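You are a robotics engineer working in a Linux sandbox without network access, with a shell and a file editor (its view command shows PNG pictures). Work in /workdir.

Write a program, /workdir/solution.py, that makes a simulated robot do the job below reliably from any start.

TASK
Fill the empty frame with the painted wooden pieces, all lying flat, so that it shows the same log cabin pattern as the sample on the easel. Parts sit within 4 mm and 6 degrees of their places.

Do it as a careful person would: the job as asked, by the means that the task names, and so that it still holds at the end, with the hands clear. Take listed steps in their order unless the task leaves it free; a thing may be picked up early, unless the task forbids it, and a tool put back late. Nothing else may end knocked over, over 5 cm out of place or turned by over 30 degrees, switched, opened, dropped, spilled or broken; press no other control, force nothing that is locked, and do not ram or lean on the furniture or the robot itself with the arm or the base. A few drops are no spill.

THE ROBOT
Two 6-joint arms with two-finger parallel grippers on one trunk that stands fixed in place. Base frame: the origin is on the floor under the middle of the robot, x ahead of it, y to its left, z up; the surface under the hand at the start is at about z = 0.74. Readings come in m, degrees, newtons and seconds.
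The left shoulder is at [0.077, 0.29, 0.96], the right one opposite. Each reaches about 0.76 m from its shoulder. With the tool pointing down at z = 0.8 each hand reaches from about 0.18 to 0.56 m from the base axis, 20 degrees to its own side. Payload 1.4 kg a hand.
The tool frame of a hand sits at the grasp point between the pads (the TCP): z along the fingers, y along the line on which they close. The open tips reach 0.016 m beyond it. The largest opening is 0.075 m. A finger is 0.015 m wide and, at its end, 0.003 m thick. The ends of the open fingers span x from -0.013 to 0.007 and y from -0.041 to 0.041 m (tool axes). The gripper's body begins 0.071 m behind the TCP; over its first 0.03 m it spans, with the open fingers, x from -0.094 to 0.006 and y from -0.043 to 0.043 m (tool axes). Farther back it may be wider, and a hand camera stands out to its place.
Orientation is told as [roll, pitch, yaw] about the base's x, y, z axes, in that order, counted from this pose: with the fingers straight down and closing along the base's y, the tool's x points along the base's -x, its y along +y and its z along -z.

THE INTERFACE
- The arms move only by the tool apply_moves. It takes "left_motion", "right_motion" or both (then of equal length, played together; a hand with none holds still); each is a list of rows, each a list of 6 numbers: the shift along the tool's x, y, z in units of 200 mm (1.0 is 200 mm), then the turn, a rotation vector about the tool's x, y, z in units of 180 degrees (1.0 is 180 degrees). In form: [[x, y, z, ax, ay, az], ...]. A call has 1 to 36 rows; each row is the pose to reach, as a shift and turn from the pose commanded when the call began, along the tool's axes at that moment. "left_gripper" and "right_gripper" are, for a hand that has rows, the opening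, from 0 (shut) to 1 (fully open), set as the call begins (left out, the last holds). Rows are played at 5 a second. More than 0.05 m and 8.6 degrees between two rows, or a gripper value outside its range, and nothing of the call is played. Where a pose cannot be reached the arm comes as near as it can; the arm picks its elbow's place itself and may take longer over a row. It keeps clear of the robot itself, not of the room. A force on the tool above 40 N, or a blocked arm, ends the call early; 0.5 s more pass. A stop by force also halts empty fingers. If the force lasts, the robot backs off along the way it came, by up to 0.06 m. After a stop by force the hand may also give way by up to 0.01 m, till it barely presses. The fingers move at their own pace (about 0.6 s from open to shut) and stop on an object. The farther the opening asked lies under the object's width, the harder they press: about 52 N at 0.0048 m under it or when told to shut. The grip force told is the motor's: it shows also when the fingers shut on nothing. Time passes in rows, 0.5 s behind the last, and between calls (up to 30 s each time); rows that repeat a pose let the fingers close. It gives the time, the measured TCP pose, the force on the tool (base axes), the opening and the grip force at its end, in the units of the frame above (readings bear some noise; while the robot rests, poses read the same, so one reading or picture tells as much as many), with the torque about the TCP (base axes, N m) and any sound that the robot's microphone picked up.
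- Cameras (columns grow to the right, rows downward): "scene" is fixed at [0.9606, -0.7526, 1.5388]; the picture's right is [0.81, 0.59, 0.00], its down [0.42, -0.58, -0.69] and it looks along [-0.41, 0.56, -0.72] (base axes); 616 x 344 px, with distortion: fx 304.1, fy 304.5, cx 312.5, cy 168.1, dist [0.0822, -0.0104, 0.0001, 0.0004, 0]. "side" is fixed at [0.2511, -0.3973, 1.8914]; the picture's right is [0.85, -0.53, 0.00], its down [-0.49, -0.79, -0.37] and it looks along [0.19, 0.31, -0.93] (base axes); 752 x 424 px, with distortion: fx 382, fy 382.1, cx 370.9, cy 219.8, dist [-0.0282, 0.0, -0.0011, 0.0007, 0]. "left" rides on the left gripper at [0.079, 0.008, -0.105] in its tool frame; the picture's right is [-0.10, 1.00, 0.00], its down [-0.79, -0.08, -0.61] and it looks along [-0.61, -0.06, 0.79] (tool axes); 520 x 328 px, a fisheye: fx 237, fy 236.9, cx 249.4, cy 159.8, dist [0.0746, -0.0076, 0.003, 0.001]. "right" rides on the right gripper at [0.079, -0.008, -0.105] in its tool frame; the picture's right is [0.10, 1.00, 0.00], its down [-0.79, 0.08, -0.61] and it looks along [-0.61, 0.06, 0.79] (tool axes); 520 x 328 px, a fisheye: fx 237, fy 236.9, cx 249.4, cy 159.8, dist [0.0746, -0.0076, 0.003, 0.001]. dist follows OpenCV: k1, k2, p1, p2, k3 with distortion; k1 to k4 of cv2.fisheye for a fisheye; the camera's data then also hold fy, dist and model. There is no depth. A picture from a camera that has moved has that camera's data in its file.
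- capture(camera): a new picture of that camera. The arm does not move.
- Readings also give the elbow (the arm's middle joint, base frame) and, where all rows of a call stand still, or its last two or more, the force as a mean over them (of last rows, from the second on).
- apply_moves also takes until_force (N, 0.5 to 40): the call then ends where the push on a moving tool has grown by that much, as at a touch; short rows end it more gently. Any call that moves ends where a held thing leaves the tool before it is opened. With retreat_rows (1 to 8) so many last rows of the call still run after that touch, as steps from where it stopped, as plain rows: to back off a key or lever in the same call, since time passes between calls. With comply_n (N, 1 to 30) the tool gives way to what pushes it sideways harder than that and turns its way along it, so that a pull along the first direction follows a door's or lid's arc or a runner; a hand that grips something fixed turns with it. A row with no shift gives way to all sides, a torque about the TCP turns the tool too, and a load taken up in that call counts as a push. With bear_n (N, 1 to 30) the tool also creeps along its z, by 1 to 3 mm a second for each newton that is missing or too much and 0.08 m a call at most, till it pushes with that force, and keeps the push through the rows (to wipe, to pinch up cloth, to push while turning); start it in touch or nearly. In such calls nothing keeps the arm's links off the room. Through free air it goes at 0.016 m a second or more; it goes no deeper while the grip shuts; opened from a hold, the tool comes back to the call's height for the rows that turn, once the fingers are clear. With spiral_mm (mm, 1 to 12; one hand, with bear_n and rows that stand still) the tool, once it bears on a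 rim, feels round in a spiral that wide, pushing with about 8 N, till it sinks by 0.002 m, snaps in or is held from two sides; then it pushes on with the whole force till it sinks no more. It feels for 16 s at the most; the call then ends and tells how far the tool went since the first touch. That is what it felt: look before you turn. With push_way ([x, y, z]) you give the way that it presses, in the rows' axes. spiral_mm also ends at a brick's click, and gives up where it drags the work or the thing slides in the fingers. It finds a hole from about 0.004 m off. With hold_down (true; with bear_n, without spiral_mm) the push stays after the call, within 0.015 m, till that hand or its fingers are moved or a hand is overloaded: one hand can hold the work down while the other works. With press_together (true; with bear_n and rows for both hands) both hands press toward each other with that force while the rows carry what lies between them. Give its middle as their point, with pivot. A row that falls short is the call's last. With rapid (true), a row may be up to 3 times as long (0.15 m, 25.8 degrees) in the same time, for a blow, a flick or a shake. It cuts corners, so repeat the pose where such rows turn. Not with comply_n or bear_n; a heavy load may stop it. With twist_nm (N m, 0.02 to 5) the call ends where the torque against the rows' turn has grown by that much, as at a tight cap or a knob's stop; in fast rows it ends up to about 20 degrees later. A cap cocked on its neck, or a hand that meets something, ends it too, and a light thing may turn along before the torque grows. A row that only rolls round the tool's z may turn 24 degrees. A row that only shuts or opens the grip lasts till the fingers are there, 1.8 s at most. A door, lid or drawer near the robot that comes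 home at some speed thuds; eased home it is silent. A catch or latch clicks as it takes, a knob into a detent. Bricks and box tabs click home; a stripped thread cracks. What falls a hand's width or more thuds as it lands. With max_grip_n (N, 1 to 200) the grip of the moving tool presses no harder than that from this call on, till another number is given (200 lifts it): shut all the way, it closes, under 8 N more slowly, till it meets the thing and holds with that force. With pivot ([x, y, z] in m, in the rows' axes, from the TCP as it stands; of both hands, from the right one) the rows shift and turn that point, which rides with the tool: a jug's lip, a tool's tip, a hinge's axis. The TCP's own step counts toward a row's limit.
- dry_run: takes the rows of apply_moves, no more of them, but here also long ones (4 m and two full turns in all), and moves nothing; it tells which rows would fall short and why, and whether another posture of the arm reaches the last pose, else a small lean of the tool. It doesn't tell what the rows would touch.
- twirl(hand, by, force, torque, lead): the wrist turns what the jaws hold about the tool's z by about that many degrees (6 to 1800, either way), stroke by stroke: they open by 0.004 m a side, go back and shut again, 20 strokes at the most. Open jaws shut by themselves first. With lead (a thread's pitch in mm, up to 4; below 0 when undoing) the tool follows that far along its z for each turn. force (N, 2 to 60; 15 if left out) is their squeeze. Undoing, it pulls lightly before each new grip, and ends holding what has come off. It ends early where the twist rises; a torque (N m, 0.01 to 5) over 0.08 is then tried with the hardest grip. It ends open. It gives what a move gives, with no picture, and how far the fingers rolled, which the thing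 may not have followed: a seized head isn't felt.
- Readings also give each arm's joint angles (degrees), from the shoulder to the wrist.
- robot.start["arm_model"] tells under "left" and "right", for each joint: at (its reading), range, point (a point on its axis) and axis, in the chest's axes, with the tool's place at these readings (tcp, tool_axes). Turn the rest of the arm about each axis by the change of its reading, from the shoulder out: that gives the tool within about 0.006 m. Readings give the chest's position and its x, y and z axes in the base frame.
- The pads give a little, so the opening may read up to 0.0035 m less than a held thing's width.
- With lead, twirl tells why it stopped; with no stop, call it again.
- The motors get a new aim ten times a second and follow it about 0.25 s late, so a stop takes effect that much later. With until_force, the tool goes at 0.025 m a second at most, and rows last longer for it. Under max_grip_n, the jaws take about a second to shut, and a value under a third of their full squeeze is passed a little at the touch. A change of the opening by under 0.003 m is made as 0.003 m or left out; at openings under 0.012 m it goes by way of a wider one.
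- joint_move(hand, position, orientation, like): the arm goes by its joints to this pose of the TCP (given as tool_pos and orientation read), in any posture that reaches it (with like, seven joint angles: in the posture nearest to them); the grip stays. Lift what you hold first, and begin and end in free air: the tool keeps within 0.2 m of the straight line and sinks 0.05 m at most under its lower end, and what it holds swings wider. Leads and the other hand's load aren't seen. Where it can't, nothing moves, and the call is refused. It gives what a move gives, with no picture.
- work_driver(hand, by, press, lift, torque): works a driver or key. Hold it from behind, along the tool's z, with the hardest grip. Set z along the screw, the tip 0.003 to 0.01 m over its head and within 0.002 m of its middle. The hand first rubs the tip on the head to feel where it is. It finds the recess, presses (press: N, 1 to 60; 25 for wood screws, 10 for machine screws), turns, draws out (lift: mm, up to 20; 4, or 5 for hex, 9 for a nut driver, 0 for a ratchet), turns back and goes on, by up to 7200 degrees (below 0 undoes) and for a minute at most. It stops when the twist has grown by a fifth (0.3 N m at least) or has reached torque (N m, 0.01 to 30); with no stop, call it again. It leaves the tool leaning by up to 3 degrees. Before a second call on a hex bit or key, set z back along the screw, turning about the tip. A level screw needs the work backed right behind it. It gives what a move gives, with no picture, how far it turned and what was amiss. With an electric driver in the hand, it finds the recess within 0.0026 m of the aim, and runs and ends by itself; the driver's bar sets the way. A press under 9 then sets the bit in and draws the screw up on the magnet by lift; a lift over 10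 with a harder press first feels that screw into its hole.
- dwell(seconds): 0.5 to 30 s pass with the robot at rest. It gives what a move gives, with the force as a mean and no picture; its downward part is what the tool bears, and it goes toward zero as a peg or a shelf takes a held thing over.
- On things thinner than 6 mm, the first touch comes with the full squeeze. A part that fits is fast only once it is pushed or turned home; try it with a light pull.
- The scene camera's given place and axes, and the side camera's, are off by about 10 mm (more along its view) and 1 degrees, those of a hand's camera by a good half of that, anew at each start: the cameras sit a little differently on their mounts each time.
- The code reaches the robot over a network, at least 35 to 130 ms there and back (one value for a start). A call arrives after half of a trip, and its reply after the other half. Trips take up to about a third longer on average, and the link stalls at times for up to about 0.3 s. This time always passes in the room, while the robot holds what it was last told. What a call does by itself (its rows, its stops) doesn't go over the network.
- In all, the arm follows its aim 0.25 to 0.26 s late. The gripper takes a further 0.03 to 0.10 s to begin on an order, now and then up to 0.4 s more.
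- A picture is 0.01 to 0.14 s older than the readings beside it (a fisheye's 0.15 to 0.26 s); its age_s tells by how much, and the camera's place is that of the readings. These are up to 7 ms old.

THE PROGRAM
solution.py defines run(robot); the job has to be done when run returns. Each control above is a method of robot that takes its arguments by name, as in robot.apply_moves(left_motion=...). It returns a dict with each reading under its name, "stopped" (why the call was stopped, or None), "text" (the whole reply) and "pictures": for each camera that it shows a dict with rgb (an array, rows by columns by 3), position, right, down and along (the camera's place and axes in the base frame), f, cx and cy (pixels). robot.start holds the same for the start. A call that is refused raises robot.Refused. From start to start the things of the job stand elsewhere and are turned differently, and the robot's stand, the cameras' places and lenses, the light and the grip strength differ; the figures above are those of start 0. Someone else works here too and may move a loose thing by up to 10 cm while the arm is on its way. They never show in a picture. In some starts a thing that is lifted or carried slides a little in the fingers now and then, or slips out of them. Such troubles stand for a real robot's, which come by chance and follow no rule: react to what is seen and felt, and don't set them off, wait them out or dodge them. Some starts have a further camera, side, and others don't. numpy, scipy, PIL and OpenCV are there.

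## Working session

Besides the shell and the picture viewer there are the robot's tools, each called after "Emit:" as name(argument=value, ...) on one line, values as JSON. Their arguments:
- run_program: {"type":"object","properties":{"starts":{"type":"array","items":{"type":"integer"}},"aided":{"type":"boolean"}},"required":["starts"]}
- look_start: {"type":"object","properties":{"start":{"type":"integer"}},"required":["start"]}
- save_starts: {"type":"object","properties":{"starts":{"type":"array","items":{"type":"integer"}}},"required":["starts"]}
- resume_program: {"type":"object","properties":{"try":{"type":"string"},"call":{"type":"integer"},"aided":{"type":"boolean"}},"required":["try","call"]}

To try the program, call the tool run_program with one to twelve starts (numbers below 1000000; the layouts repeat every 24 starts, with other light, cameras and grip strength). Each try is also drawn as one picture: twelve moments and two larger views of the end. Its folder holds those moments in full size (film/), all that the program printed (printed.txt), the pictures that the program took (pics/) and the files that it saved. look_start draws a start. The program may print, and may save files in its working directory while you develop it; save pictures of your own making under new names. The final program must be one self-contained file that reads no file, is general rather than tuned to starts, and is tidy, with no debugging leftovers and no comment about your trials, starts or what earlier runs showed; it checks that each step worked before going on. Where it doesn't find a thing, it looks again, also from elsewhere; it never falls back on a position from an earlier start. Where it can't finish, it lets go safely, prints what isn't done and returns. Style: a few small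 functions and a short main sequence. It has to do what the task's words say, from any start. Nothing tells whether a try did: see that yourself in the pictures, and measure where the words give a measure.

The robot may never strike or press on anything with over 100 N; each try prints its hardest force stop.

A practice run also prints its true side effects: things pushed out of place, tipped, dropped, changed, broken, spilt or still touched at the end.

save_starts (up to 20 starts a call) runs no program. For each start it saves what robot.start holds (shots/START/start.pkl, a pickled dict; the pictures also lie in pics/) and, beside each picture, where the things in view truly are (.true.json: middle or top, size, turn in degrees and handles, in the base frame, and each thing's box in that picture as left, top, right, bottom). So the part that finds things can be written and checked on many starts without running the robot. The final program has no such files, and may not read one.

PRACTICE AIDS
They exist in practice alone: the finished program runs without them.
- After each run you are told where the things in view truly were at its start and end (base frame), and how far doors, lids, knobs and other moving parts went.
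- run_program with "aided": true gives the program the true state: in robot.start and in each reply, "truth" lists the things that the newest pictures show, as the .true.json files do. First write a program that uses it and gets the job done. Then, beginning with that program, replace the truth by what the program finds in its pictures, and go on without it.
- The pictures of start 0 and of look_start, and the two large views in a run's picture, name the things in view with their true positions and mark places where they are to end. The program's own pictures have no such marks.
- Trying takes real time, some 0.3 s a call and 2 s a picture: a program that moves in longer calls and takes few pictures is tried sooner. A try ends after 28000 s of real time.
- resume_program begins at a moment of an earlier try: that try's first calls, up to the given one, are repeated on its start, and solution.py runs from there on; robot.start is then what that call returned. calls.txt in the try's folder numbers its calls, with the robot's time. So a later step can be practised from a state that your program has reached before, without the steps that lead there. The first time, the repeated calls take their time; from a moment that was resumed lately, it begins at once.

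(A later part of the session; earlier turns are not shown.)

Emit:
run_program(starts=[93,81,96,73,76,78,82,87,80,83,88,92])

```text
start 93: the program ran to its end; ended at 1033 s after 595 calls; force stops 0; side effects: none; picture: runs/032_start93/film.png
truly, at the start (base frame, m): empty frame middle [0.405, -0.079, 0.747], turned -3.0 degrees; red wooden square middle [0.601, -0.176, 0.749], turned 117.0 degrees; white wooden strip middle [0.459, -0.227, 0.749], turned 157.0 degrees; white wooden strip middle [0.532, 0.177, 0.749], turned -64.0 degrees; green wooden strip middle [0.57, 0.384, 0.749], turned 160.0 degrees; green wooden strip middle [0.543, 0.273, 0.749], turned -169.0 degrees; yellow wooden strip middle [0.62, 0.072, 0.749], turned 160.0 degrees; yellow wooden strip middle [0.235, -0.301, 0.749], turned -65.0 degrees; blue wooden strip middle [0.657, 0.194, 0.749], turned -1.0 degrees; blue wooden strip middle [0.623, -0.331, 0.749], turned -76.0 degrees; pink wooden strip middle [0.451, -0.373, 0.749], turned 10.0 degrees; pink wooden strip middle [0.297, -0.612, 0.749], turned -159.0 degrees; purple wooden strip middle [0.361, 0.122, 0.749], turned 70.0 degrees; purple wooden strip middle [0.484, -0.447, 0.749], turned 9.0 degrees; cream wooden strip middle [0.324, 0.37, 0.749], turned -154.0 degrees; cream wooden strip middle [0.367, -0.309, 0.749], turned 13.0 degrees
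truly, at the end (base frame, m): empty frame middle [0.409, -0.079, 0.747], turned -3.0 degrees; red wooden square middle [0.411, -0.077, 0.755], turned 87.0 degrees; white wooden strip middle [0.438, -0.079, 0.755], turned -93.0 degrees; white wooden strip middle [0.418, -0.105, 0.755], turned -3.0 degrees; green wooden strip middle [0.383, -0.085, 0.755], turned 87.0 degrees; green wooden strip middle [0.412, -0.05, 0.755], turned 177.0 degrees; yellow wooden strip middle [0.455, -0.08, 0.755], turned 87.0 degrees; yellow wooden strip middle [0.417, -0.123, 0.755], turned -3.0 degrees; blue wooden strip middle [0.365, -0.084, 0.755], turned -93.0 degrees; blue wooden strip middle [0.413, -0.033, 0.755], turned -3.0 degrees; pink wooden strip middle [0.473, -0.081, 0.755], turned 87.0 degrees; pink wooden strip middle [0.416, -0.141, 0.755], turned 177.0 degrees; purple wooden strip middle [0.347, -0.083, 0.755], turned 87.0 degrees; purple wooden strip middle [0.413, -0.015, 0.755], turned -3.0 degrees; cream wooden strip middle [0.491, -0.082, 0.755], turned -93.0 degrees; cream wooden strip middle [0.415, -0.159, 0.755], turned -3.0 degrees

start 81: the program ran to its end; ended at 1296 s after 652 calls; force stops 0; side effects: none; picture: runs/032_start81/film.png
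truly, at the start (base frame, m): empty frame middle [0.55, -0.001, 0.747], turned -91.0 degrees; red wooden square middle [0.374, 0.049, 0.749], turned 144.0 degrees; white wooden strip middle [0.632, -0.154, 0.749], turned -47.0 degrees; white wooden strip middle [0.542, 0.505, 0.749], turned -32.0 degrees; green wooden strip middle [0.468, 0.265, 0.749], turned 150.0 degrees; green wooden strip middle [0.513, 0.164, 0.749], turned -96.0 degrees; yellow wooden strip middle [0.647, 0.208, 0.749], turned 56.0 degrees; yellow wooden strip middle [0.357, -0.365, 0.749], turned -58.0 degrees; blue wooden strip middle [0.424, 0.526, 0.749], turned -107.0 degrees; blue wooden strip middle [0.755, -0.24, 0.749], turned -80.0 degrees; pink wooden strip middle [0.594, -0.316, 0.749], turned 81.0 degrees; pink wooden strip middle [0.476, -0.386, 0.749], turned -81.0 degrees; purple wooden strip middle [0.349, 0.348, 0.749], turned 89.0 degrees; purple wooden strip middle [0.525, -0.338, 0.749], turned -96.0 degrees; cream wooden strip middle [0.54, 0.445, 0.749], turned 1.0 degrees; cream wooden strip middle [0.467, -0.185, 0.749], turned -162.0 degrees
truly, at the end (base frame, m): empty frame middle [0.55, -0.001, 0.747], turned -91.0 degrees; red wooden square middle [0.552, 0.0, 0.755], turned 89.0 degrees; white wooden strip middle [0.579, 0.001, 0.755], turned -91.0 degrees; white wooden strip middle [0.561, -0.027, 0.755], turned -1.0 degrees; green wooden strip middle [0.525, -0.008, 0.755], turned 88.0 degrees; green wooden strip middle [0.553, 0.028, 0.755], turned -1.0 degrees; yellow wooden strip middle [0.597, 0.0, 0.755], turned -91.0 degrees; yellow wooden strip middle [0.56, -0.044, 0.755], turned -1.0 degrees; blue wooden strip middle [0.507, -0.007, 0.755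], turned 89.0 degrees; blue wooden strip middle [0.553, 0.046, 0.755], turned 179.0 degrees; pink wooden strip middle [0.615, 0.0, 0.755], turned 89.0 degrees; pink wooden strip middle [0.559, -0.062, 0.755], turned -1.0 degrees; purple wooden strip middle [0.488, -0.007, 0.755], turned -91.0 degrees; purple wooden strip middle [0.552, 0.064, 0.755], turned 179.0 degrees; cream wooden strip middle [0.632, -0.001, 0.755], turned -91.0 degrees; cream wooden strip middle [0.559, -0.08, 0.755], turned 179.0 degrees

start 96: the program ran to its end; ended at 1405 s after 802 calls; force stops 0; side effects: none; picture: runs/032_start96/film.png
truly, at the start (base frame, m): empty frame middle [0.483, -0.151, 0.747], turned 179.0 degrees; red wooden square middle [0.427, 0.007, 0.749], turned -127.0 degrees; white wooden strip middle [0.558, -0.508, 0.749], turned -44.0 degrees; white wooden strip middle [0.505, 0.035, 0.749], turned -19.0 degrees; green wooden strip middle [0.294, 0.014, 0.749], turned 48.0 degrees; green wooden strip middle [0.46, 0.349, 0.749], turned -97.0 degrees; yellow wooden strip middle [0.327, 0.178, 0.749], turned -20.0 degrees; yellow wooden strip middle [0.526, -0.399, 0.749], turned -106.0 degrees; blue wooden strip middle [0.605, 0.385, 0.749], turned 80.0 degrees; blue wooden strip middle [0.424, -0.347, 0.749], turned 69.0 degrees; pink wooden strip middle [0.691, -0.086, 0.749], turned -43.0 degrees; pink wooden strip middle [0.547, -0.611, 0.749], turned 128.0 degrees; purple wooden strip middle [0.548, 0.163, 0.749], turned 116.0 degrees; purple wooden strip middle [0.692, -0.181, 0.749], turned -9.0 degrees; cream wooden strip middle [0.69, 0.155, 0.749], turned -153.0 degrees; cream wooden strip middle [0.57, -0.3, 0.749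], turned -6.0 degrees
truly, at the end (base frame, m): empty frame middle [0.503, -0.141, 0.747], turned 178.0 degrees; red wooden square middle [0.505, -0.139, 0.755], turned -92.0 degrees; white wooden strip middle [0.532, -0.14, 0.755], turned 88.0 degrees; white wooden strip middle [0.513, -0.166, 0.755], turned 178.0 degrees; green wooden strip middle [0.478, -0.147, 0.755], turned 88.0 degrees; green wooden strip middle [0.506, -0.112, 0.755], turned -2.0 degrees; yellow wooden strip middle [0.55, -0.14, 0.755], turned -92.0 degrees; yellow wooden strip middle [0.512, -0.184, 0.755], turned 178.0 degrees; blue wooden strip middle [0.46, -0.147, 0.755], turned -92.0 degrees; blue wooden strip middle [0.506, -0.094, 0.755], turned -2.0 degrees; pink wooden strip middle [0.568, -0.141, 0.755], turned -92.0 degrees; pink wooden strip middle [0.512, -0.202, 0.755], turned 178.0 degrees; purple wooden strip middle [0.442, -0.146, 0.755], turned 88.0 degrees; purple wooden strip middle [0.507, -0.076, 0.755], turned -2.0 degrees; cream wooden strip middle [0.586, -0.142, 0.755], turned -92.0 degrees; cream wooden strip middle [0.511, -0.221, 0.755], turned -2.0 degrees

start 73: the program ran to its end; ended at 1378 s after 783 calls; force stops 0; side effects: none; picture: runs/032_start73/film.png
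truly, at the start (base frame, m): empty frame middle [0.569, -0.139, 0.747], turned 11.0 degrees; red wooden square middle [0.31, 0.06, 0.749], turned -125.0 degrees; white wooden strip middle [0.322, -0.182, 0.749], turned -141.0 degrees; white wooden strip middle [0.566, 0.069, 0.749], turned -141.0 degrees; green wooden strip middle [0.313, 0.2, 0.749], turned -22.0 degrees; green wooden strip middle [0.499, 0.038, 0.749], turned -98.0 degrees; yellow wooden strip middle [0.372, 0.119, 0.749], turned -83.0 degrees; yellow wooden strip middle [0.449, -0.612, 0.749], turned -85.0 degrees; blue wooden strip middle [0.375, -0.052, 0.749], turned -119.0 degrees; blue wooden strip middle [0.665, -0.357, 0.749], turned 155.0 degrees; pink wooden strip middle [0.33, -0.3, 0.749], turned -69.0 degrees; pink wooden strip middle [0.323, -0.503, 0.749], turned 113.0 degrees; purple wooden strip middle [0.507, 0.351, 0.749], turned -57.0 degrees; purple wooden strip middle [0.476, -0.434, 0.749], turned 0.0 degrees; cream wooden strip middle [0.506, 0.193, 0.749], turned 138.0 degrees; cream wooden strip middle [0.464, -0.334, 0.749], turned 35.0 degrees
truly, at the end (base frame, m): empty frame middle [0.58, -0.13, 0.747], turned 10.0 degrees; red wooden square middle [0.581, -0.128, 0.755], turned -170.0 degrees; white wooden strip middle [0.608, -0.124, 0.755], turned 100.0 degrees; white wooden strip middle [0.594, -0.154, 0.755], turned -170.0 degrees; green wooden strip middle [0.556, -0.142, 0.755], turned 99.0 degrees; green wooden strip middle [0.577, -0.102, 0.755], turned -170.0 degrees; yellow wooden strip middle [0.625, -0.121, 0.755], turned -80.0 degrees; yellow wooden strip middle [0.597, -0.172, 0.755], turned 10.0 degrees; blue wooden strip middle [0.538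, -0.145, 0.755], turned -80.0 degrees; blue wooden strip middle [0.574, -0.084, 0.755], turned -170.0 degrees; pink wooden strip middle [0.643, -0.118, 0.755], turned -80.0 degrees; pink wooden strip middle [0.601, -0.189, 0.755], turned -171.0 degrees; purple wooden strip middle [0.521, -0.148, 0.755], turned -80.0 degrees; purple wooden strip middle [0.57, -0.067, 0.755], turned 10.0 degrees; cream wooden strip middle [0.661, -0.117, 0.755], turned 100.0 degrees; cream wooden strip middle [0.604, -0.209, 0.755], turned 10.0 degrees

start 76: the program ran to its end; ended at 1029 s after 594 calls; force stops 0; side effects: none; picture: runs/032_start76/film.png
truly, at the start (base frame, m): empty frame middle [0.498, -0.141, 0.747], turned -88.0 degrees; red wooden square middle [0.572, 0.018, 0.749], turned -40.0 degrees; white wooden strip middle [0.258, -0.439, 0.749], turned 97.0 degrees; white wooden strip middle [0.567, 0.255, 0.749], turned 77.0 degrees; green wooden strip middle [0.247, 0.014, 0.749], turned 112.0 degrees; green wooden strip middle [0.465, 0.313, 0.749], turned 109.0 degrees; yellow wooden strip middle [0.415, 0.09, 0.749], turned 90.0 degrees; yellow wooden strip middle [0.397, -0.492, 0.749], turned -33.0 degrees; blue wooden strip middle [0.446, 0.229, 0.749], turned -175.0 degrees; blue wooden strip middle [0.334, -0.338, 0.749], turned 167.0 degrees; pink wooden strip middle [0.455, -0.306, 0.749], turned -31.0 degrees; pink wooden strip middle [0.556, -0.597, 0.749], turned -86.0 degrees; purple wooden strip middle [0.562, 0.131, 0.749], turned -180.0 degrees; purple wooden strip middle [0.606, -0.457, 0.749], turned 139.0 degrees; cream wooden strip middle [0.346, 0.324, 0.749], turned -24.0 degrees; cream wooden strip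 middle [0.611, -0.32, 0.749], turned 168.0 degrees
truly, at the end (base frame, m): empty frame middle [0.507, -0.124, 0.747], turned -88.0 degrees; red wooden square middle [0.509, -0.122, 0.755], turned -88.0 degrees; white wooden strip middle [0.536, -0.122, 0.755], turned -88.0 degrees; white wooden strip middle [0.519, -0.149, 0.755], turned -178.0 degrees; green wooden strip middle [0.482, -0.133, 0.755], turned 91.0 degrees; green wooden strip middle [0.508, -0.096, 0.755], turned -178.0 degrees; yellow wooden strip middle [0.554, -0.122, 0.755], turned 91.0 degrees; yellow wooden strip middle [0.519, -0.168, 0.755], turned 1.0 degrees; blue wooden strip middle [0.464, -0.133, 0.755], turned 91.0 degrees; blue wooden strip middle [0.507, -0.078, 0.755], turned -178.0 degrees; pink wooden strip middle [0.572, -0.121, 0.755], turned -88.0 degrees; pink wooden strip middle [0.519, -0.185, 0.755], turned 1.0 degrees; purple wooden strip middle [0.445, -0.133, 0.755], turned 92.0 degrees; purple wooden strip middle [0.506, -0.06, 0.755], turned -178.0 degrees; cream wooden strip middle [0.589, -0.121, 0.755], turned -88.0 degrees; cream wooden strip middle [0.52, -0.204, 0.755], turned -178.0 degrees

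start 78: the program ran to its end; ended at 1229 s after 661 calls; force stops 0; side effects: none; picture: runs/032_start78/film.png
truly, at the start (base frame, m): empty frame middle [0.544, -0.066, 0.747], turned -90.0 degrees; red wooden square middle [0.54, 0.106, 0.749], turned 154.0 degrees; white wooden strip middle [0.461, -0.204, 0.749], turned -36.0 degrees; white wooden strip middle [0.616, 0.201, 0.749], turned -122.0 degrees; green wooden strip middle [0.406, 0.349, 0.749], turned 174.0 degrees; green wooden strip middle [0.664, 0.341, 0.749], turned 16.0 degrees; yellow wooden strip middle [0.424, 0.112, 0.749], turned 140.0 degrees; yellow wooden strip middle [0.729, -0.338, 0.749], turned 102.0 degrees; blue wooden strip middle [0.516, 0.256, 0.749], turned -15.0 degrees; blue wooden strip middle [0.394, -0.102, 0.749], turned 102.0 degrees; pink wooden strip middle [0.719, -0.203, 0.749], turned 175.0 degrees; pink wooden strip middle [0.573, -0.469, 0.749], turned 6.0 degrees; purple wooden strip middle [0.526, 0.422, 0.749], turned 127.0 degrees; purple wooden strip middle [0.765, -0.442, 0.749], turned 167.0 degrees; cream wooden strip middle [0.748, 0.242, 0.749], turned -89.0 degrees; cream wooden strip middle [0.537, -0.321, 0.749], turned 11.0 degrees
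truly, at the end (base frame, m): empty frame middle [0.547, -0.065, 0.747], turned -91.0 degrees; red wooden square middle [0.548, -0.063, 0.755], turned -91.0 degrees; white wooden strip middle [0.575, -0.064, 0.755], turned -91.0 degrees; white wooden strip middle [0.557, -0.09, 0.755], turned -1.0 degrees; green wooden strip middle [0.521, -0.072, 0.755], turned -91.0 degrees; green wooden strip middle [0.548, -0.036, 0.755], turned -1.0 degrees; yellow wooden strip middle [0.593, -0.064, 0.755], turned 89.0 degrees; yellow wooden strip middle [0.556, -0.108, 0.755], turned 179.0 degrees; blue wooden strip middle [0.503, -0.072, 0.755], turned -91.0 degrees; blue wooden strip middle [0.549, -0.019, 0.755], turned -1.0 degrees; pink wooden strip middle [0.611, -0.065, 0.755], turned -91.0 degrees; pink wooden strip middle [0.556, -0.127, 0.755], turned -1.0 degrees; purple wooden strip middle [0.485, -0.072, 0.755], turned 89.0 degrees; purple wooden strip middle [0.548, -0.001, 0.755], turned -1.0 degrees; cream wooden strip middle [0.629, -0.065, 0.755], turned 89.0 degrees; cream wooden strip middle [0.556, -0.145, 0.755], turned -1.0 degrees

start 82: the program ran to its end; ended at 794 s after 476 calls; force stops 0; side effects: none; picture: runs/032_start82/film.png
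truly, at the start (base frame, m): empty frame middle [0.415, -0.038, 0.747], turned 89.0 degrees; red wooden square middle [0.259, 0.276, 0.749], turned -164.0 degrees; white wooden strip middle [0.502, -0.215, 0.749], turned 15.0 degrees; white wooden strip middle [0.387, 0.239, 0.749], turned -143.0 degrees; green wooden strip middle [0.341, 0.423, 0.749], turned -139.0 degrees; green wooden strip middle [0.591, 0.43, 0.749], turned -117.0 degrees; yellow wooden strip middle [0.374, 0.166, 0.749], turned -160.0 degrees; yellow wooden strip middle [0.467, -0.321, 0.749], turned 139.0 degrees; blue wooden strip middle [0.467, 0.33, 0.749], turned 162.0 degrees; blue wooden strip middle [0.44, -0.497, 0.749], turned 142.0 degrees; pink wooden strip middle [0.682, -0.088, 0.749], turned -2.0 degrees; pink wooden strip middle [0.665, -0.387, 0.749], turned 140.0 degrees; purple wooden strip middle [0.591, 0.279, 0.749], turned 48.0 degrees; purple wooden strip middle [0.359, -0.3, 0.749], turned -93.0 degrees; cream wooden strip middle [0.601, 0.513, 0.749], turned -167.0 degrees; cream wooden strip middle [0.636, -0.183, 0.749], turned -8.0 degrees
truly, at the end (base frame, m): empty frame middle [0.415, -0.034, 0.747], turned 88.0 degrees; red wooden square middle [0.416, -0.032, 0.755], turned 178.0 degrees; white wooden strip middle [0.443, -0.033, 0.755], turned 88.0 degrees; white wooden strip middle [0.425, -0.059, 0.755], turned 178.0 degrees; green wooden strip middle [0.389, -0.04, 0.755], turned 88.0 degrees; green wooden strip middle [0.417, -0.005, 0.755], turned 178.0 degrees; yellow wooden strip middle [0.462, -0.034, 0.755], turned 88.0 degrees; yellow wooden strip middle [0.424, -0.077, 0.755], turned 178.0 degrees; blue wooden strip middle [0.371,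 -0.04, 0.755], turned 88.0 degrees; blue wooden strip middle [0.418, 0.013, 0.755], turned 178.0 degrees; pink wooden strip middle [0.48, -0.035, 0.755], turned 88.0 degrees; pink wooden strip middle [0.423, -0.095, 0.755], turned 178.0 degrees; purple wooden strip middle [0.353, -0.04, 0.755], turned -92.0 degrees; purple wooden strip middle [0.418, 0.03, 0.755], turned 178.0 degrees; cream wooden strip middle [0.497, -0.036, 0.755], turned 88.0 degrees; cream wooden strip middle [0.423, -0.115, 0.755], turned -2.0 degrees

start 87: the program ran to its end; ended at 1612 s after 950 calls; force stops 0; side effects: none; picture: runs/032_start87/film.png
truly, at the start (base frame, m): empty frame middle [0.437, -0.395, 0.747], turned -134.0 degrees; red wooden square middle [0.617, -0.239, 0.749], turned 132.0 degrees; white wooden strip middle [0.312, -0.263, 0.749], turned 21.0 degrees; white wooden strip middle [0.623, -0.067, 0.749], turned 163.0 degrees; green wooden strip middle [0.718, -0.373, 0.749], turned -115.0 degrees; green wooden strip middle [0.762, -0.099, 0.749], turned -114.0 degrees; yellow wooden strip middle [0.493, -0.154, 0.749], turned -42.0 degrees; yellow wooden strip middle [0.389, -0.561, 0.749], turned 144.0 degrees; blue wooden strip middle [0.74, -0.041, 0.749], turned -124.0 degrees; blue wooden strip middle [0.132, -0.673, 0.749], turned 83.0 degrees; pink wooden strip middle [0.104, -0.485, 0.749], turned 27.0 degrees; pink wooden strip middle [0.187, -0.806, 0.749], turned -84.0 degrees; purple wooden strip middle [0.363, -0.071, 0.749], turned 163.0 degrees; purple wooden strip middle [0.199, -0.556, 0.749], turned -61.0 degrees; cream wooden strip middle [0.763, -0.222, 0.749], turned 47.0 degrees; cream wooden strip middle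 [0.24, -0.496, 0.749], turned -42.0 degrees
truly, at the end (base frame, m): empty frame middle [0.508, -0.267, 0.747], turned -96.0 degrees; red wooden square middle [0.51, -0.265, 0.755], turned 84.0 degrees; white wooden strip middle [0.537, -0.268, 0.755], turned 84.0 degrees; white wooden strip middle [0.516, -0.293, 0.755], turned 174.0 degrees; green wooden strip middle [0.482, -0.272, 0.755], turned -96.0 degrees; green wooden strip middle [0.513, -0.239, 0.755], turned 174.0 degrees; yellow wooden strip middle [0.555, -0.27, 0.755], turned 84.0 degrees; yellow wooden strip middle [0.514, -0.311, 0.755], turned 174.0 degrees; blue wooden strip middle [0.464, -0.27, 0.755], turned -96.0 degrees; blue wooden strip middle [0.515, -0.221, 0.755], turned 174.0 degrees; pink wooden strip middle [0.503, -0.328, 0.755], turned 174.0 degrees; pink wooden strip middle [0.571, -0.281, 0.755], turned 84.0 degrees; purple wooden strip middle [0.446, -0.268, 0.755], turned 84.0 degrees; purple wooden strip middle [0.514, -0.203, 0.755], turned -6.0 degrees; cream wooden strip middle [0.59, -0.274, 0.755], turned 84.0 degrees; cream wooden strip middle [0.51, -0.347, 0.755], turned -6.0 degrees

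start 80: the program ran to its end; ended at 1217 s after 666 calls; force stops 0; side effects: none; picture: runs/032_start80/film.png
truly, at the start (base frame, m): empty frame middle [0.548, 0.05, 0.747], turned -93.0 degrees; red wooden square middle [0.503, 0.249, 0.749], turned 76.0 degrees; white wooden strip middle [0.404, -0.154, 0.749], turned -142.0 degrees; white wooden strip middle [0.572, 0.262, 0.749], turned -74.0 degrees; green wooden strip middle [0.368, 0.5, 0.749], turned 114.0 degrees; green wooden strip middle [0.561, 0.555, 0.749], turned 153.0 degrees; yellow wooden strip middle [0.359, 0.223, 0.749], turned -163.0 degrees; yellow wooden strip middle [0.362, -0.044, 0.749], turned 164.0 degrees; blue wooden strip middle [0.423, 0.401, 0.749], turned -168.0 degrees; blue wooden strip middle [0.742, -0.185, 0.749], turned 24.0 degrees; pink wooden strip middle [0.589, -0.151, 0.749], turned 12.0 degrees; pink wooden strip middle [0.518, -0.313, 0.749], turned -178.0 degrees; purple wooden strip middle [0.753, 0.227, 0.749], turned -56.0 degrees; purple wooden strip middle [0.297, -0.362, 0.749], turned 88.0 degrees; cream wooden strip middle [0.581, 0.384, 0.749], turned 135.0 degrees; cream wooden strip middle [0.553, -0.201, 0.749], turned 4.0 degrees
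truly, at the end (base frame, m): empty frame middle [0.548, 0.052, 0.747], turned -93.0 degrees; red wooden square middle [0.55, 0.054, 0.755], turned 87.0 degrees; white wooden strip middle [0.577, 0.052, 0.755], turned -93.0 degrees; white wooden strip middle [0.558, 0.026, 0.755], turned -3.0 degrees; green wooden strip middle [0.523, 0.047, 0.755], turned 87.0 degrees; green wooden strip middle [0.552, 0.081, 0.755], turned 177.0 degrees; yellow wooden strip middle [0.595, 0.051, 0.755], turned -93.0 degrees; yellow wooden strip middle [0.556, 0.008, 0.755], turned 177.0 degrees; blue wooden strip middle [0.505, 0.047, 0.755], turned 87.0 degrees; blue wooden strip middle [0.552, 0.099, 0.755], turned 177.0 degrees; pink wooden strip middle [0.613, 0.051, 0.755], turned 87.0 degrees; pink wooden strip middle [0.555, -0.01, 0.755], turned 177.0 degrees; purple wooden strip middle [0.486, 0.048, 0.755], turned -93.0 degrees; purple wooden strip middle [0.553, 0.117, 0.755], turned 177.0 degrees; cream wooden strip middle [0.63, 0.049, 0.755], turned 87.0 degrees; cream wooden strip middle [0.554, -0.028, 0.755], turned -3.0 degrees

start 83: the program ran to its end; ended at 1229 s after 668 calls; force stops 0; side effects: none; picture: runs/032_start83/film.png
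truly, at the start (base frame, m): empty frame middle [0.551, 0.07, 0.747], turned -93.0 degrees; red wooden square middle [0.716, 0.304, 0.749], turned 82.0 degrees; white wooden strip middle [0.416, -0.199, 0.749], turned 107.0 degrees; white wooden strip middle [0.68, 0.494, 0.749], turned 119.0 degrees; green wooden strip middle [0.386, 0.316, 0.749], turned 43.0 degrees; green wooden strip middle [0.59, 0.38, 0.749], turned -62.0 degrees; yellow wooden strip middle [0.357, 0.191, 0.749], turned -107.0 degrees; yellow wooden strip middle [0.524, -0.263, 0.749], turned 64.0 degrees; blue wooden strip middle [0.472, 0.368, 0.749], turned 92.0 degrees; blue wooden strip middle [0.464, -0.127, 0.749], turned -18.0 degrees; pink wooden strip middle [0.585, -0.107, 0.749], turned 26.0 degrees; pink wooden strip middle [0.414, -0.32, 0.749], turned 33.0 degrees; purple wooden strip middle [0.549, 0.284, 0.749], turned -2.0 degrees; purple wooden strip middle [0.352, -0.056, 0.749], turned -63.0 degrees; cream wooden strip middle [0.42, 0.554, 0.749], turned -28.0 degrees; cream wooden strip middle [0.749, -0.151, 0.749], turned -149.0 degrees
truly, at the end (base frame, m): empty frame middle [0.551, 0.07, 0.747], turned -93.0 degrees; red wooden square middle [0.553, 0.072, 0.755], turned 176.0 degrees; white wooden strip middle [0.58, 0.071, 0.755], turned 86.0 degrees; white wooden strip middle [0.561, 0.045, 0.755], turned 176.0 degrees; green wooden strip middle [0.526, 0.065, 0.755], turned -94.0 degrees; green wooden strip middle [0.555, 0.099, 0.755], turned -3.0 degrees; yellow wooden strip middle [0.598, 0.069, 0.755], turned -93.0 degrees; yellow wooden strip middle [0.559, 0.027, 0.755], turned 176.0 degrees; blue wooden strip middle [0.508, 0.066, 0.755],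 turned -94.0 degrees; blue wooden strip middle [0.556, 0.117, 0.755], turned -3.0 degrees; pink wooden strip middle [0.616, 0.068, 0.755], turned 87.0 degrees; pink wooden strip middle [0.558, 0.009, 0.755], turned 176.0 degrees; purple wooden strip middle [0.49, 0.067, 0.755], turned -94.0 degrees; purple wooden strip middle [0.557, 0.134, 0.755], turned -3.0 degrees; cream wooden strip middle [0.633, 0.067, 0.755], turned 87.0 degrees; cream wooden strip middle [0.557, -0.01, 0.755], turned -4.0 degrees

start 88: the program ran to its end; ended at 1285 s after 670 calls; force stops 0; side effects: none; picture: runs/032_start88/film.png
truly, at the start (base frame, m): empty frame middle [0.548, 0.032, 0.747], turned -91.0 degrees; red wooden square middle [0.512, 0.522, 0.749], turned -156.0 degrees; white wooden strip middle [0.729, -0.323, 0.749], turned -149.0 degrees; white wooden strip middle [0.533, 0.171, 0.749], turned 2.0 degrees; green wooden strip middle [0.452, 0.269, 0.749], turned 112.0 degrees; green wooden strip middle [0.642, 0.411, 0.749], turned 120.0 degrees; yellow wooden strip middle [0.588, 0.294, 0.749], turned 79.0 degrees; yellow wooden strip middle [0.582, -0.48, 0.749], turned -28.0 degrees; blue wooden strip middle [0.348, 0.167, 0.749], turned 153.0 degrees; blue wooden strip middle [0.343, -0.088, 0.749], turned 105.0 degrees; pink wooden strip middle [0.692, -0.204, 0.749], turned -45.0 degrees; pink wooden strip middle [0.381, -0.384, 0.749], turned -143.0 degrees; purple wooden strip middle [0.749, 0.296, 0.749], turned -163.0 degrees; purple wooden strip middle [0.531, -0.269, 0.749], turned 6.0 degrees; cream wooden strip middle [0.377, 0.29, 0.749], turned -95.0 degrees; cream wooden strip middle [0.538, -0.13, 0.749], turned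 -163.0 degrees
truly, at the end (base frame, m): empty frame middle [0.548, 0.034, 0.747], turned -91.0 degrees; red wooden square middle [0.55, 0.035, 0.755], turned 179.0 degrees; white wooden strip middle [0.577, 0.035, 0.755], turned -91.0 degrees; white wooden strip middle [0.559, 0.008, 0.755], turned -1.0 degrees; green wooden strip middle [0.523, 0.027, 0.755], turned 89.0 degrees; green wooden strip middle [0.55, 0.062, 0.755], turned -1.0 degrees; yellow wooden strip middle [0.595, 0.034, 0.755], turned -91.0 degrees; yellow wooden strip middle [0.558, -0.01, 0.755], turned -1.0 degrees; blue wooden strip middle [0.504, 0.027, 0.755], turned 89.0 degrees; blue wooden strip middle [0.55, 0.08, 0.755], turned 179.0 degrees; pink wooden strip middle [0.613, 0.034, 0.755], turned -91.0 degrees; pink wooden strip middle [0.557, -0.028, 0.755], turned 179.0 degrees; purple wooden strip middle [0.486, 0.027, 0.755], turned 89.0 degrees; purple wooden strip middle [0.551, 0.098, 0.755], turned 179.0 degrees; cream wooden strip middle [0.631, 0.034, 0.755], turned -91.0 degrees; cream wooden strip middle [0.557, -0.046, 0.755], turned 179.0 degrees

start 92: the program ran to its end; ended at 1325 s after 738 calls; force stops 0; side effects: none; picture: runs/032_start92/film.png
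truly, at the start (base frame, m): empty frame middle [0.594, -0.075, 0.747], turned 94.0 degrees; red wooden square middle [0.522, 0.207, 0.749], turned -14.0 degrees; white wooden strip middle [0.606, -0.551, 0.749], turned -152.0 degrees; white wooden strip middle [0.508, 0.156, 0.749], turned -5.0 degrees; green wooden strip middle [0.593, 0.251, 0.749], turned -128.0 degrees; green wooden strip middle [0.519, 0.433, 0.749], turned -1.0 degrees; yellow wooden strip middle [0.49, 0.356, 0.749], turned 64.0 degrees; yellow wooden strip middle [0.354, -0.486, 0.749], turned -117.0 degrees; blue wooden strip middle [0.437, 0.186, 0.749], turned 105.0 degrees; blue wooden strip middle [0.404, -0.131, 0.749], turned -77.0 degrees; pink wooden strip middle [0.33, -0.367, 0.749], turned -129.0 degrees; pink wooden strip middle [0.486, -0.513, 0.749], turned -71.0 degrees; purple wooden strip middle [0.351, 0.074, 0.749], turned 113.0 degrees; purple wooden strip middle [0.395, -0.271, 0.749], turned -163.0 degrees; cream wooden strip middle [0.277, 0.239, 0.749], turned 100.0 degrees; cream wooden strip middle [0.572, -0.231, 0.749], turned 176.0 degrees
truly, at the end (base frame, m): empty frame middle [0.595, -0.073, 0.747], turned 93.0 degrees; red wooden square middle [0.597, -0.072, 0.755], turned -177.0 degrees; white wooden strip middle [0.624, -0.07, 0.755], turned 93.0 degrees; white wooden strip middle [0.607, -0.098, 0.755], turned 3.0 degrees; green wooden strip middle [0.57, -0.082, 0.755], turned 93.0 degrees; green wooden strip middle [0.595, -0.045, 0.755], turned 3.0 degrees; yellow wooden strip middle [0.641, -0.069, 0.755], turned -87.0 degrees; yellow wooden strip middle [0.608, -0.116, 0.755], turned 3.0 degrees; blue wooden strip middle [0.552, -0.083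, 0.755], turned 93.0 degrees; blue wooden strip middle [0.594, -0.027, 0.755], turned -177.0 degrees; pink wooden strip middle [0.659, -0.068, 0.755], turned 93.0 degrees; pink wooden strip middle [0.609, -0.134, 0.755], turned 3.0 degrees; purple wooden strip middle [0.534, -0.084, 0.755], turned -87.0 degrees; purple wooden strip middle [0.593, -0.009, 0.755], turned -177.0 degrees; cream wooden strip middle [0.677, -0.068, 0.755], turned 93.0 degrees; cream wooden strip middle [0.61, -0.154, 0.755], turned -177.0 degrees
```

```bash
cd /workdir && export OMP_NUM_THREADS=1 OPENBLAS_NUM_THREADS=1 && cat ev.sh lg.sh fin.py; ls runs/032_start87; cat runs/032_*/printed.txt; N=1 ./ev.sh 032 | cut -c1-1500
```

```text
#!/bin/bash
# compact event log
python3 - "$@" <<'P'
import sys,re,glob
def short(t):
    v=[float(x) for x in re.findall(r'-?\d+\.\d*',t[t.index('gaps'):])]
    if max(v[0],v[1],v[3],v[4])<2.2 and min(v[0],v[1],v[3],v[4])>-2 and max(-v[2],-v[5])<4: return '.'
    return '[%.0f,%.0f;%.0f,%.0f'%(v[0],v[3],v[1],v[4])+(' z%.0f,%.0f r%.0f'%(-v[2],-v[5],v[6]) if max(-v[2],-v[5])>=4 else '')+']'+('f%.1f'%v[7] if v[7]<.5 else '')
runs=[r[14:] for a in sys.argv[1:] for r in sorted(glob.glob('/workdir/runs/'+a+('' if '_' in a else '_*')))]
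for run in runs:
    out=[]; cur=''; ex=False
    for l in open(f'/workdir/runs/{run}/log.txt'):
        m=re.match(r'\[c(\d+) l(\d+)\] (.*)',l)
        if not m: continue
        t=m[3].replace(' piece of ','').replace(' mm',''); t=re.sub(r'\s+',' ',t) if not t.startswith('  ') else t
        if t.startswith('lay'): out.append(cur); cur=f'l{m[2]} {t[4:]}:'
        elif t.startswith('pick'): a=t.split(); cur+=f' P{a[1][0]}({a[4]},{a[6]},{a[8]})'.replace('-0,','0,')
        elif t.startswith(' -> pick'): cur+='' if 'True' in t else f'!{m[2]}'
        elif t.startswith('rest'): cur+=' R'
        elif t.startswith('seat'): cur+=' S'+(t.split()[-1] if t.split()[-1]!='0' else '')
        elif t.startswith('push'): a=t.split(); v=[float(x) for x in re.findall(r'-?\d+\.\d*',t[t.index('['):])]; cur+=f' {"n" if a[3]=="in" else "shove"}{a[2][0]}{a[5]}'+('x%+.0f'%v[0] if abs(v[0])>abs(v[1]) else 'y%+.0f'%v[1])
        elif t.startswith('examine'): ex=True; last=cur[cur.rfind('['):] if cur.endswith(']') else '.'
        elif t.startswith(' -> examine'): ex=False; s=short(t) if 'gaps' in t else '?'; cur+='' if s==last else '>'+s
        elif t.startswith('find_frame'): cur+=f' FRAME@{m[2]}'
        elif t.startswith('find'): cur+=f' find@{m[2]}'
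        elif t.startswith('audit'): out.append(cur); cur='audit'
        elif t.startswith(' -> audit'): cur+=t[9:]
        elif t.startswith((' -> seat',' -> push')): cur+=short(t) if 'gaps' in t else '?'
        elif t.startswith(' -> lay'): cur+='' if 'True' in t else ' FAIL'
        elif t.startswith(('STOP','end','Trace','note')) or t.startswith('map') and '[]' not in t: cur+=' {'+t[:90]+'}'
    easy=r'l\d+ \w+: P.\([^)]*\)( R P.\([^)]*\))? S\d*(\.|\[[^]z]*\](>\.|>\[[^]z]*\])?( n.\d+[xy]\+\d+(\.|\[[^]z]*\])(>\.|>\[[^]z]*\])?){0,%d}(?<=\.))'%int(__import__('os').environ.get('N',1))
    print(run,' | '.join(re.sub(r'^(l\d+ \w\w\w)[a-z]*',r'\1',x)[:420] for x in [*out,cur] if x and not re.fullmatch(easy,x)))
P
#!/bin/bash
awk -F'[l\\]]' -v a=$2 -v b=$3 '{ if ($2>=a && $2<=b) print }' /workdir/runs/$1/log.txt | grep -v odd | sed 's/ piece of //; s/  */ /g' | cut -c1-${4:-170}
import glob,sys,cv2,numpy as np,os,re
ims=[]
for run in sorted(glob.glob('runs/'+sys.argv[1]+'_*')):
    fs=sorted((f for f in glob.glob(run+'/pics/*.png') if re.search('_(left|right)',f)),key=lambda f:int(os.path.basename(f).split('_')[0]))
    im=cv2.imread(fs[-1])[:260,80:440].copy(); cv2.putText(im,run[5:],(4,250),0,.55,(255,255,0),2); ims.append(im)
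ims+=[ims[0]*0]*(-len(ims)%4); cv2.imwrite('v/a.png',np.vstack([np.hstack(ims[i:i+4]) for i in range(0,len(ims),4)]))
calls.txt
dbg
film
film.png
glides.pkl
log.txt
pics
printed.txt
solution.py
032_start73 l0 tea180: Pl(0,-22,-28) R Pr(-10,0,38) S[-9,-9;2,-0 z-1,11 r-28] Pr(-10,0,38) S[-5,-5;-2,-3 z7,9 r-3]>[-5,-5;-1,-3 z6,7 r-0] nr34x-13[-0,-0;14,10] nr0y+21[2,2;0,5] nr24y+12. | l31 cre144: Pl(0,0,9) R Pr(10,0,-2) S90[92,88;6,6 z1,4 r-1] nr12x+45[53,51;5,6 z5,1 r0] nr25x+45[14,15;4,4] nr24x+22[-1,-1;3,3]>[-0,-1;3,3] nr34y+12[-1,-2;0,0]>. | l63 pin108: Pr(0,0,-9) S80[78,78;1,1 z2,5 r3] nr15x+45[40,39;1,1] nr13x+45[7,5;2,2]>[6,5;2,2] nr24x+14[-1,-1;2,2] | l91 yel72: Pr(10,0,-20) S60[60,61;3,3 z5,2 r-0] nr12x+45[24,23;2,2 z4,1 r0] nr12x+31. | l115 whi36: Pr(0,0,9) S40[41,41;2,2] nr12x+45[4,3;5,5]>[4,2;4,4] nr12x+11[-1,-1;5,5]>[-1,-1;4,4] nr12y+12. | l140 whi54: Pr(30,0,-24) S[-1,-0;5,4]>[-1,-1;5,4] nr12y+12[3,3;-0,-1]>[2,2;-1,-1] | l174 blu90: Pr(0,0,0) S[4,3;-0,-0] nr0x+11[0,0;0,0 z5,1 r-1]>. | l208 cre162: Pr(10,0,-29) S[6,6;1,2]>[5,5;1,2] nr24x+13[-0,-0;1,3 z0,4 r-0]>[-0,-0;1,2] | l219 tea162: Pr(20,0,14) S[3,2;-1,-1 z6,-2 r23]>[2,2;1,1 z4,6 r24] nr24x+13[2,1;2,2 z6,-5 r19]>[1,1;0,0 z6,6 r18] nr18x+12[1,1;0,0 z2,7 r17]>[1,1;0,0 z6,6 r17] nr17x+12. | audit [] {end t 1377.8 cpu 193}
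032_start76 l0 tea180: Pr(0,0,27) S? S[4,4;2,2 z7,-0 r-1]>[5,5;2,2 z8,0 r-1] nr14x+16.>[-0,-0;2,1] | audit [] {end t 1028.8 cpu 133}
032_start78 l7 cre144: shovel52x-65? Pl(-30,-19,49) R Pr(-20,0,4) S70[70,70;2,2] nr24x+45[32,35;2,2] nr34x+42. | l41 pin108: Pr(-40,0,55) R Pr(-20,0,22) S50[49,49;3,3] nr24x+45[10,13;2,2] nr24x+20[4,-1;3,3]>[4,-1;2,3] nr24x+12[-0,-1;4,4]>[-0,-1;3,3] | l70 yel72: Pl(0,0,0) R Pr(20,0,-22)!77 Pr(20,0,-31) S30[30,29;-0,-0] nr24x+37. | l137 yel90: shover44x-64? Pr(-20,-21,42) S. | l162 pur126: Pl(-20,0,49) S[2,3;0,0] nr0x+11[0,0;1,1 z4,-0 r-2]>. | audit [] {end t 1228.5 cpu 130}
032_start80 l7 cre144: Pl(-20,0,40) S90[91,90;1,1 z3,5 r1] nl24x+45[55,52;5,5] nl24x+45[15,19;5,5] nl34x+25[-0,1;5,5]>[-0,-0;5,5] nr44y+14[0,-0;3,3]>. | l27 pur144: Pr(10,0,-2) R Pl(0,0,63) S {STOP stopped in row 4 (left hand): the held thing left the tool; the commanded pose is now}? find@35 Pl(10,0,-20) S. | l44 pin108: Pr(20,0,-13) R Pl(-20,0,22) S50[50,50;3,3] nl24x+45[14,11;3,3] nl34x+21[-1,1;4,4]>[-0,2;4,4] nr44y+12[-2,2;-2,-2]>[-1,2;-0,-0] | l78 yel72: Pl(-10,0,29) S40[40,39;6,6] nl24x+45[3,1;6,6] nr44y+14[3,0;-0,-0]>[2,0;-0,-0] | l99 whi36: Pr(0,0,0) R Pl(-20,0,13) S20[19,20;0,0 z4,4 r-0] nl24x+27. | l183 tea162: Pr(30,0,-42) S[-0,-1;-1,-1 z-0,8 r-2]>. | audit [] {end t 1216.9 cpu 143}
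032_start81 l0 tea180: Pl(-40,-17,91) {STOP stopped in row 9 (left hand): the held thing left the tool; the commanded pose is now}!2 find@2 Pl(-20,-21,87)!5 find@5 Pl(-50,-14,92) R Pl(-10,0,38) S. | l19 cre144: Pl(-30,0,42) S90[91,90;4,4] nr24x+45[51,58;5,5] nr34x+45[21,16;4,4] nr34x+28[0,0;3,3]>[-0,0;2,2] | l42 pin108: Pr(20,0,-31)!44 Pr(10,0,-38) S60[59,59;1,1] nr24x+45[20,24;0,0] nl34x+31. | l57 blu108: shover52x-64? shover44x-64? Pr(-20,-21,20) R Pl(20,0,-13) S. | l75 yel72: Pl(10,-12,-21) S60[63,63;4,4] nr24x+45[24,28;4,4] nr34x+34. | l117 whi54: Pl(-30,0,24) S.>[1,1;1,2] | l159 cre162: Pr(10,0,-38) S[6,6;-0,1]>[6,6;0,1] nr24x+14.>[6,6;0,1] nr24x+14. | audit [] {end t 1296.0 cpu 122}
032_start82 l0 tea180: Pl(0,0,-18) S[-1,-1;-0,0 z4,-1 r-2]>. | l42 gre72: Pl(20,0,-13) S.>[2,2;-0,0] nl34x+10. | l60 red36: Pl(0,0,0) S[1,1;-0,0 z-0,4 r-7]>. | l115 cre162: Pr(-20,0,40) S[6,6;2,3]>[7,7;2,2] nr12x+14.>[0,0;2,2] nr0y+10. | audit [] {end t 794.2 cpu 100}
032_start83 l7 cre144: Pl(20,0,-4) S70[71,70;3,3] nl24x+45[35,32;3,3] nl34x+42[-0,-1;3,3]>[-0,-0;3,3] nr44y+12. | l31 pin108: Pr(20,0,-40)!33 Pr(10,0,-47) R Pl(-20,0,22) S50[49,49;2,2] nl24x+45[13,9;3,3] nl24x+20[-1,-0;3,3]>[-0,0;3,3] nr44y+11. | l55 blu108: Pl(-20,0,49) S.>[2,2;-1,-0] nl34x+10. | l109 whi54: shovel34x-64? shovel34x-64? Pl(-50,-8,29) R Pl(-20,0,13) S. | audit [] {end t 1229.0 cpu 125}
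032_start87 l27 pin108: Pr(-10,0,11) S[-1,0;0,0 z-1,6 r5]>[0,-0;-1,0 z-0,15 r2] Pr(10,0,-47)!37 Pr(10,0,-20) S[3,4;1,1]>[3,5;1,1] nr0x+12[1,-0;2,2]>. | l48 blu108: Pr(0,0,0) S. nr12y+27[1,0;18,18] nr0y+26[3,1;17,18] nr12y+27[2,1;0,0]>[4,0;-0,0] nr0x+13[4,1;17,17] nr0y+28[4,1;1,1]>[5,0;0,0]>. | l75 yel72:>[5,0;0,0] nr0x+11[6,1;22,23] nr0x+13[0,-1;18,18] nr0y+26[1,0;18,18] nr0y+26[1,0;18,18] nr0y+27[2,1;1,1]>[2,0;1,1] Pr(0,0,0) S[4,4;2,2] nr0y+28[0,0;18,18] nr0y+28[1,-0;19,19]>[5,4;2,2] nr0x+12. | l113 gre72: nr0y+25[-0,0;18,18] nr0y+26[1,-0;18,18] nr0y+26[4,-0;18,18] nr0y+27[7,1;17,17] nr0x+16[1,-1;18,18] nr0y+28[-0,-0;16,16] nr0y+28[2,0;17,17] shover60x-19?>[6,1;2,2] nr0x+13[0,-0;2,2]>. find@148 shover60x-24? find@152 shover60x-24? shover60x-45? shover60x-45? shover60x-54? Pr(40,-17,-37) R Pr(0,0,0) S[1,1;5,4] nr0y+12[2,2;2,3]>[1,1;2,3] nr0y+11. | l194 red36: Pr(30,0,-15) S[-1,-1;4,4]>[-0,-0;4,5] nr0y+12[1,1;-2,-2 z4,4 r5]>. | l217 gre54: shover44x-65? Pr(40,-9,-21) R Pr(0,0,0) S[3,3;1,1] nr0x+11. | l237 yel90: Pr(0,0,0) S.>[-1,-1;4,4] nr24y+12[-2,1;5,5]>[-0,-0;5,5] nr12y+13. | l269 pin126: Pr(0,0,-36)!270 Pr(0,0,-54) R Pr(0,0,-0) S[-2,-2;-0,0 z0,8 r0]>. | l282 pur126: Pr(0,0,-0) S[3,2;1,1] nr12y+21[-1,-0;-1,-5]>[0,0;-0,4] nr12y+11[-2,-2;-1,0 z-1,4 r3]>.>[4,3;0,0] nr0x+11[0,2;-0,-0] | audit [] {end t 1612.1 cpu 218}
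032_start88 l0 tea180: Pl(-10,0,20) S[1,1;-0,-1 z5,0 r0]>. | l7 cre144: Pl(-20,0,4) S80[81,80;2,2 z4,1 r-1] nl24x+45[47,41;3,3] nl34x+45[-1,13;14,15 z-6,4 r-1] nl35x+19[2,12;4,4]>[2,12;4,5] nl34x+19[-0,-1;5,5] nr44y+15. | l41 pin108: Pr(-40,-9,55) R Pl(-20,0,22) S50[50,50;3,3] nl24x+45[16,11;3,3] nl34x+22[-1,-1;5,5]>[-1,1;4,4] nr44y+13. | l128 yel90: Pr(-30,0,15) S[1,1;4,3]>[3,3;4,3] nr24y+11.>[2,2;-1,1] nr12x+10. | audit [] {end t 1285.2 cpu 143}
032_start92 l7 cre144: Pr(20,0,-49) S130[129,129;4,4] nr24x+45[89,94;4,4] nr24x+45[61,44;4,5] nr24x+45? nr44x+26[-5,-0;7,8]>[-1,-1;7,7] nr44y+16. | l31 pur144: Pr(30,0,-24) {STOP stopped in row 5 (right hand): the held thing left the tool; the commanded pose is no}!33 find@33 Pr(30,0,-24) S. | l42 pin108: Pr(-10,0,20) S100[98,98;0,0] nr24x+45[58,62;0,0] nr34x+45[21,22;0,0] nr34x+30[-1,-2;-0,-0]>. | l65 yel72: Pl(0,0,0) R {STOP stopped in row 3 (left hand): the held thing left the tool; the commanded pose is now} Pr(-10,0,29) S80[79,79;4,4] nr24x+45[40,43;3,3] nr34x+45[3,6;1,2]>[2,6;1,1] nr34x+14[-2,0;2,2]>. | l99 whi36: Pr(40,0,-19) R Pr(-10,0,11) S70[69,69;2,2] nr24x+45[29,30;1,1] nr24x+38. | l117 red36: Pl(0,0,0) R Pr(0,30,-0) R Pr(30,0,-6) S[-2,-2;-1,-0]>. | l146 gre54: Pl(20,0,-4)!147 find@147 Pl(30,0,-6) R Pr(-20,0,22) S. | l171 blu90: Pl(0,0,0) R>[-0,-0;-3,0] Pr(10,0,-11) S. | l209 tea162: Pr(10,0,-11) S[2,1;-2,-2 z2,5 r10]>[2,1;0,0 z6,6 r14] nr13x+11. | audit [] {end t 1324.5 cpu 144}
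032_start93 l0 tea180: Pl(0,0,18) S[-0,-0;1,0 z4,-0 r2]>. | l8 cre144: Pl(0,0,0) R Pr(0,0,-9) S[-0,-0;-0,-0 z4,0 r2]>. | l73 whi54: Pl(-20,0,13) S.>[2,2;-1,-0] nr0x+10. | l127 cre162: Pr(0,0,-9)!128 Pr(0,0,-9)!130 Pr(0,0,-9) S[4,4;0,1] nl34x+12. | l141 tea162: Pr(-10,-12,51) S[3,3;1,1 z5,5 r-16]>[2,3;2,2 z5,6 r-16] nr16x+13[1,1;2,2 z4,6 r-14]>[1,-0;2,2 z7,3 r-11] nr11y+12.>[2,1;-1,-1 z6,6 r-20] nr20x+13[1,0;0,0 z4,7 r-13]>[1,0;1,1 z6,6 r-11] nr11x+11[1,1;-0,-0 z3,5 r-10]>. | audit [] {end t 1033.2 cpu 140}
032_start96 l0 tea180: Pr(30,0,-87) R Pr(0,0,-18) S[-2,-1;-2,-2 z8,11 r-0]>[-5,-5;-2,-3 z8,7 r-2] nr25x-12[-1,-1;4,-2 z5,-3 r24]>. nr26y-12? | l37 pur144: Pr(-30,0,51) S[2,2;4,2]>[1,1;5,2] nr0y+12.>[2,2;-0,3] nr12y+10.>[2,2;-2,-2] | l54 pin108: Pr(-30,-19,53)!55 shovel60x-56? shover60x-47? Pr(-50,-14,56)!63 find@63 shover60y-47? Pr(-50,-14,25) R Pr(0,0,-9) S[3,2;1,1]>[4,2;1,1] nr0x+11. | l92 yel72: Pl(0,0,0) R>[2,2;-2,-3] Pr(0,0,-9) S[4,4;1,1 z4,1 r1]>[4,4;1,1] nr0x+11. | l139 whi54: Pr(-30,0,15)!141 Pl(-10,0,20) R Pr(0,0,0) S[-1,-1;3,3] nr0y+11. | l191 pin126: Pr(-20,0,22) {STOP stopped in row 9 (right hand): the held thing left the tool; the commanded pose is no}!193 find@193 Pr(-20,0,13) S[2,2;4,3]>[1,1;5,3] nr0y+12[1,1;1,2]>[1,1;2,2] nr24y+10. | l227 tea162: Pr(50,0,-59) R Pr(0,0,-9) S[1,2;0,0 z-4,7 r13]>[2,3;-1,-1 z2,6 r19] nr19x+13[2,1;1,1 z5,2 r9]>. | audit [] {end t 1405.4 cpu 176}
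```

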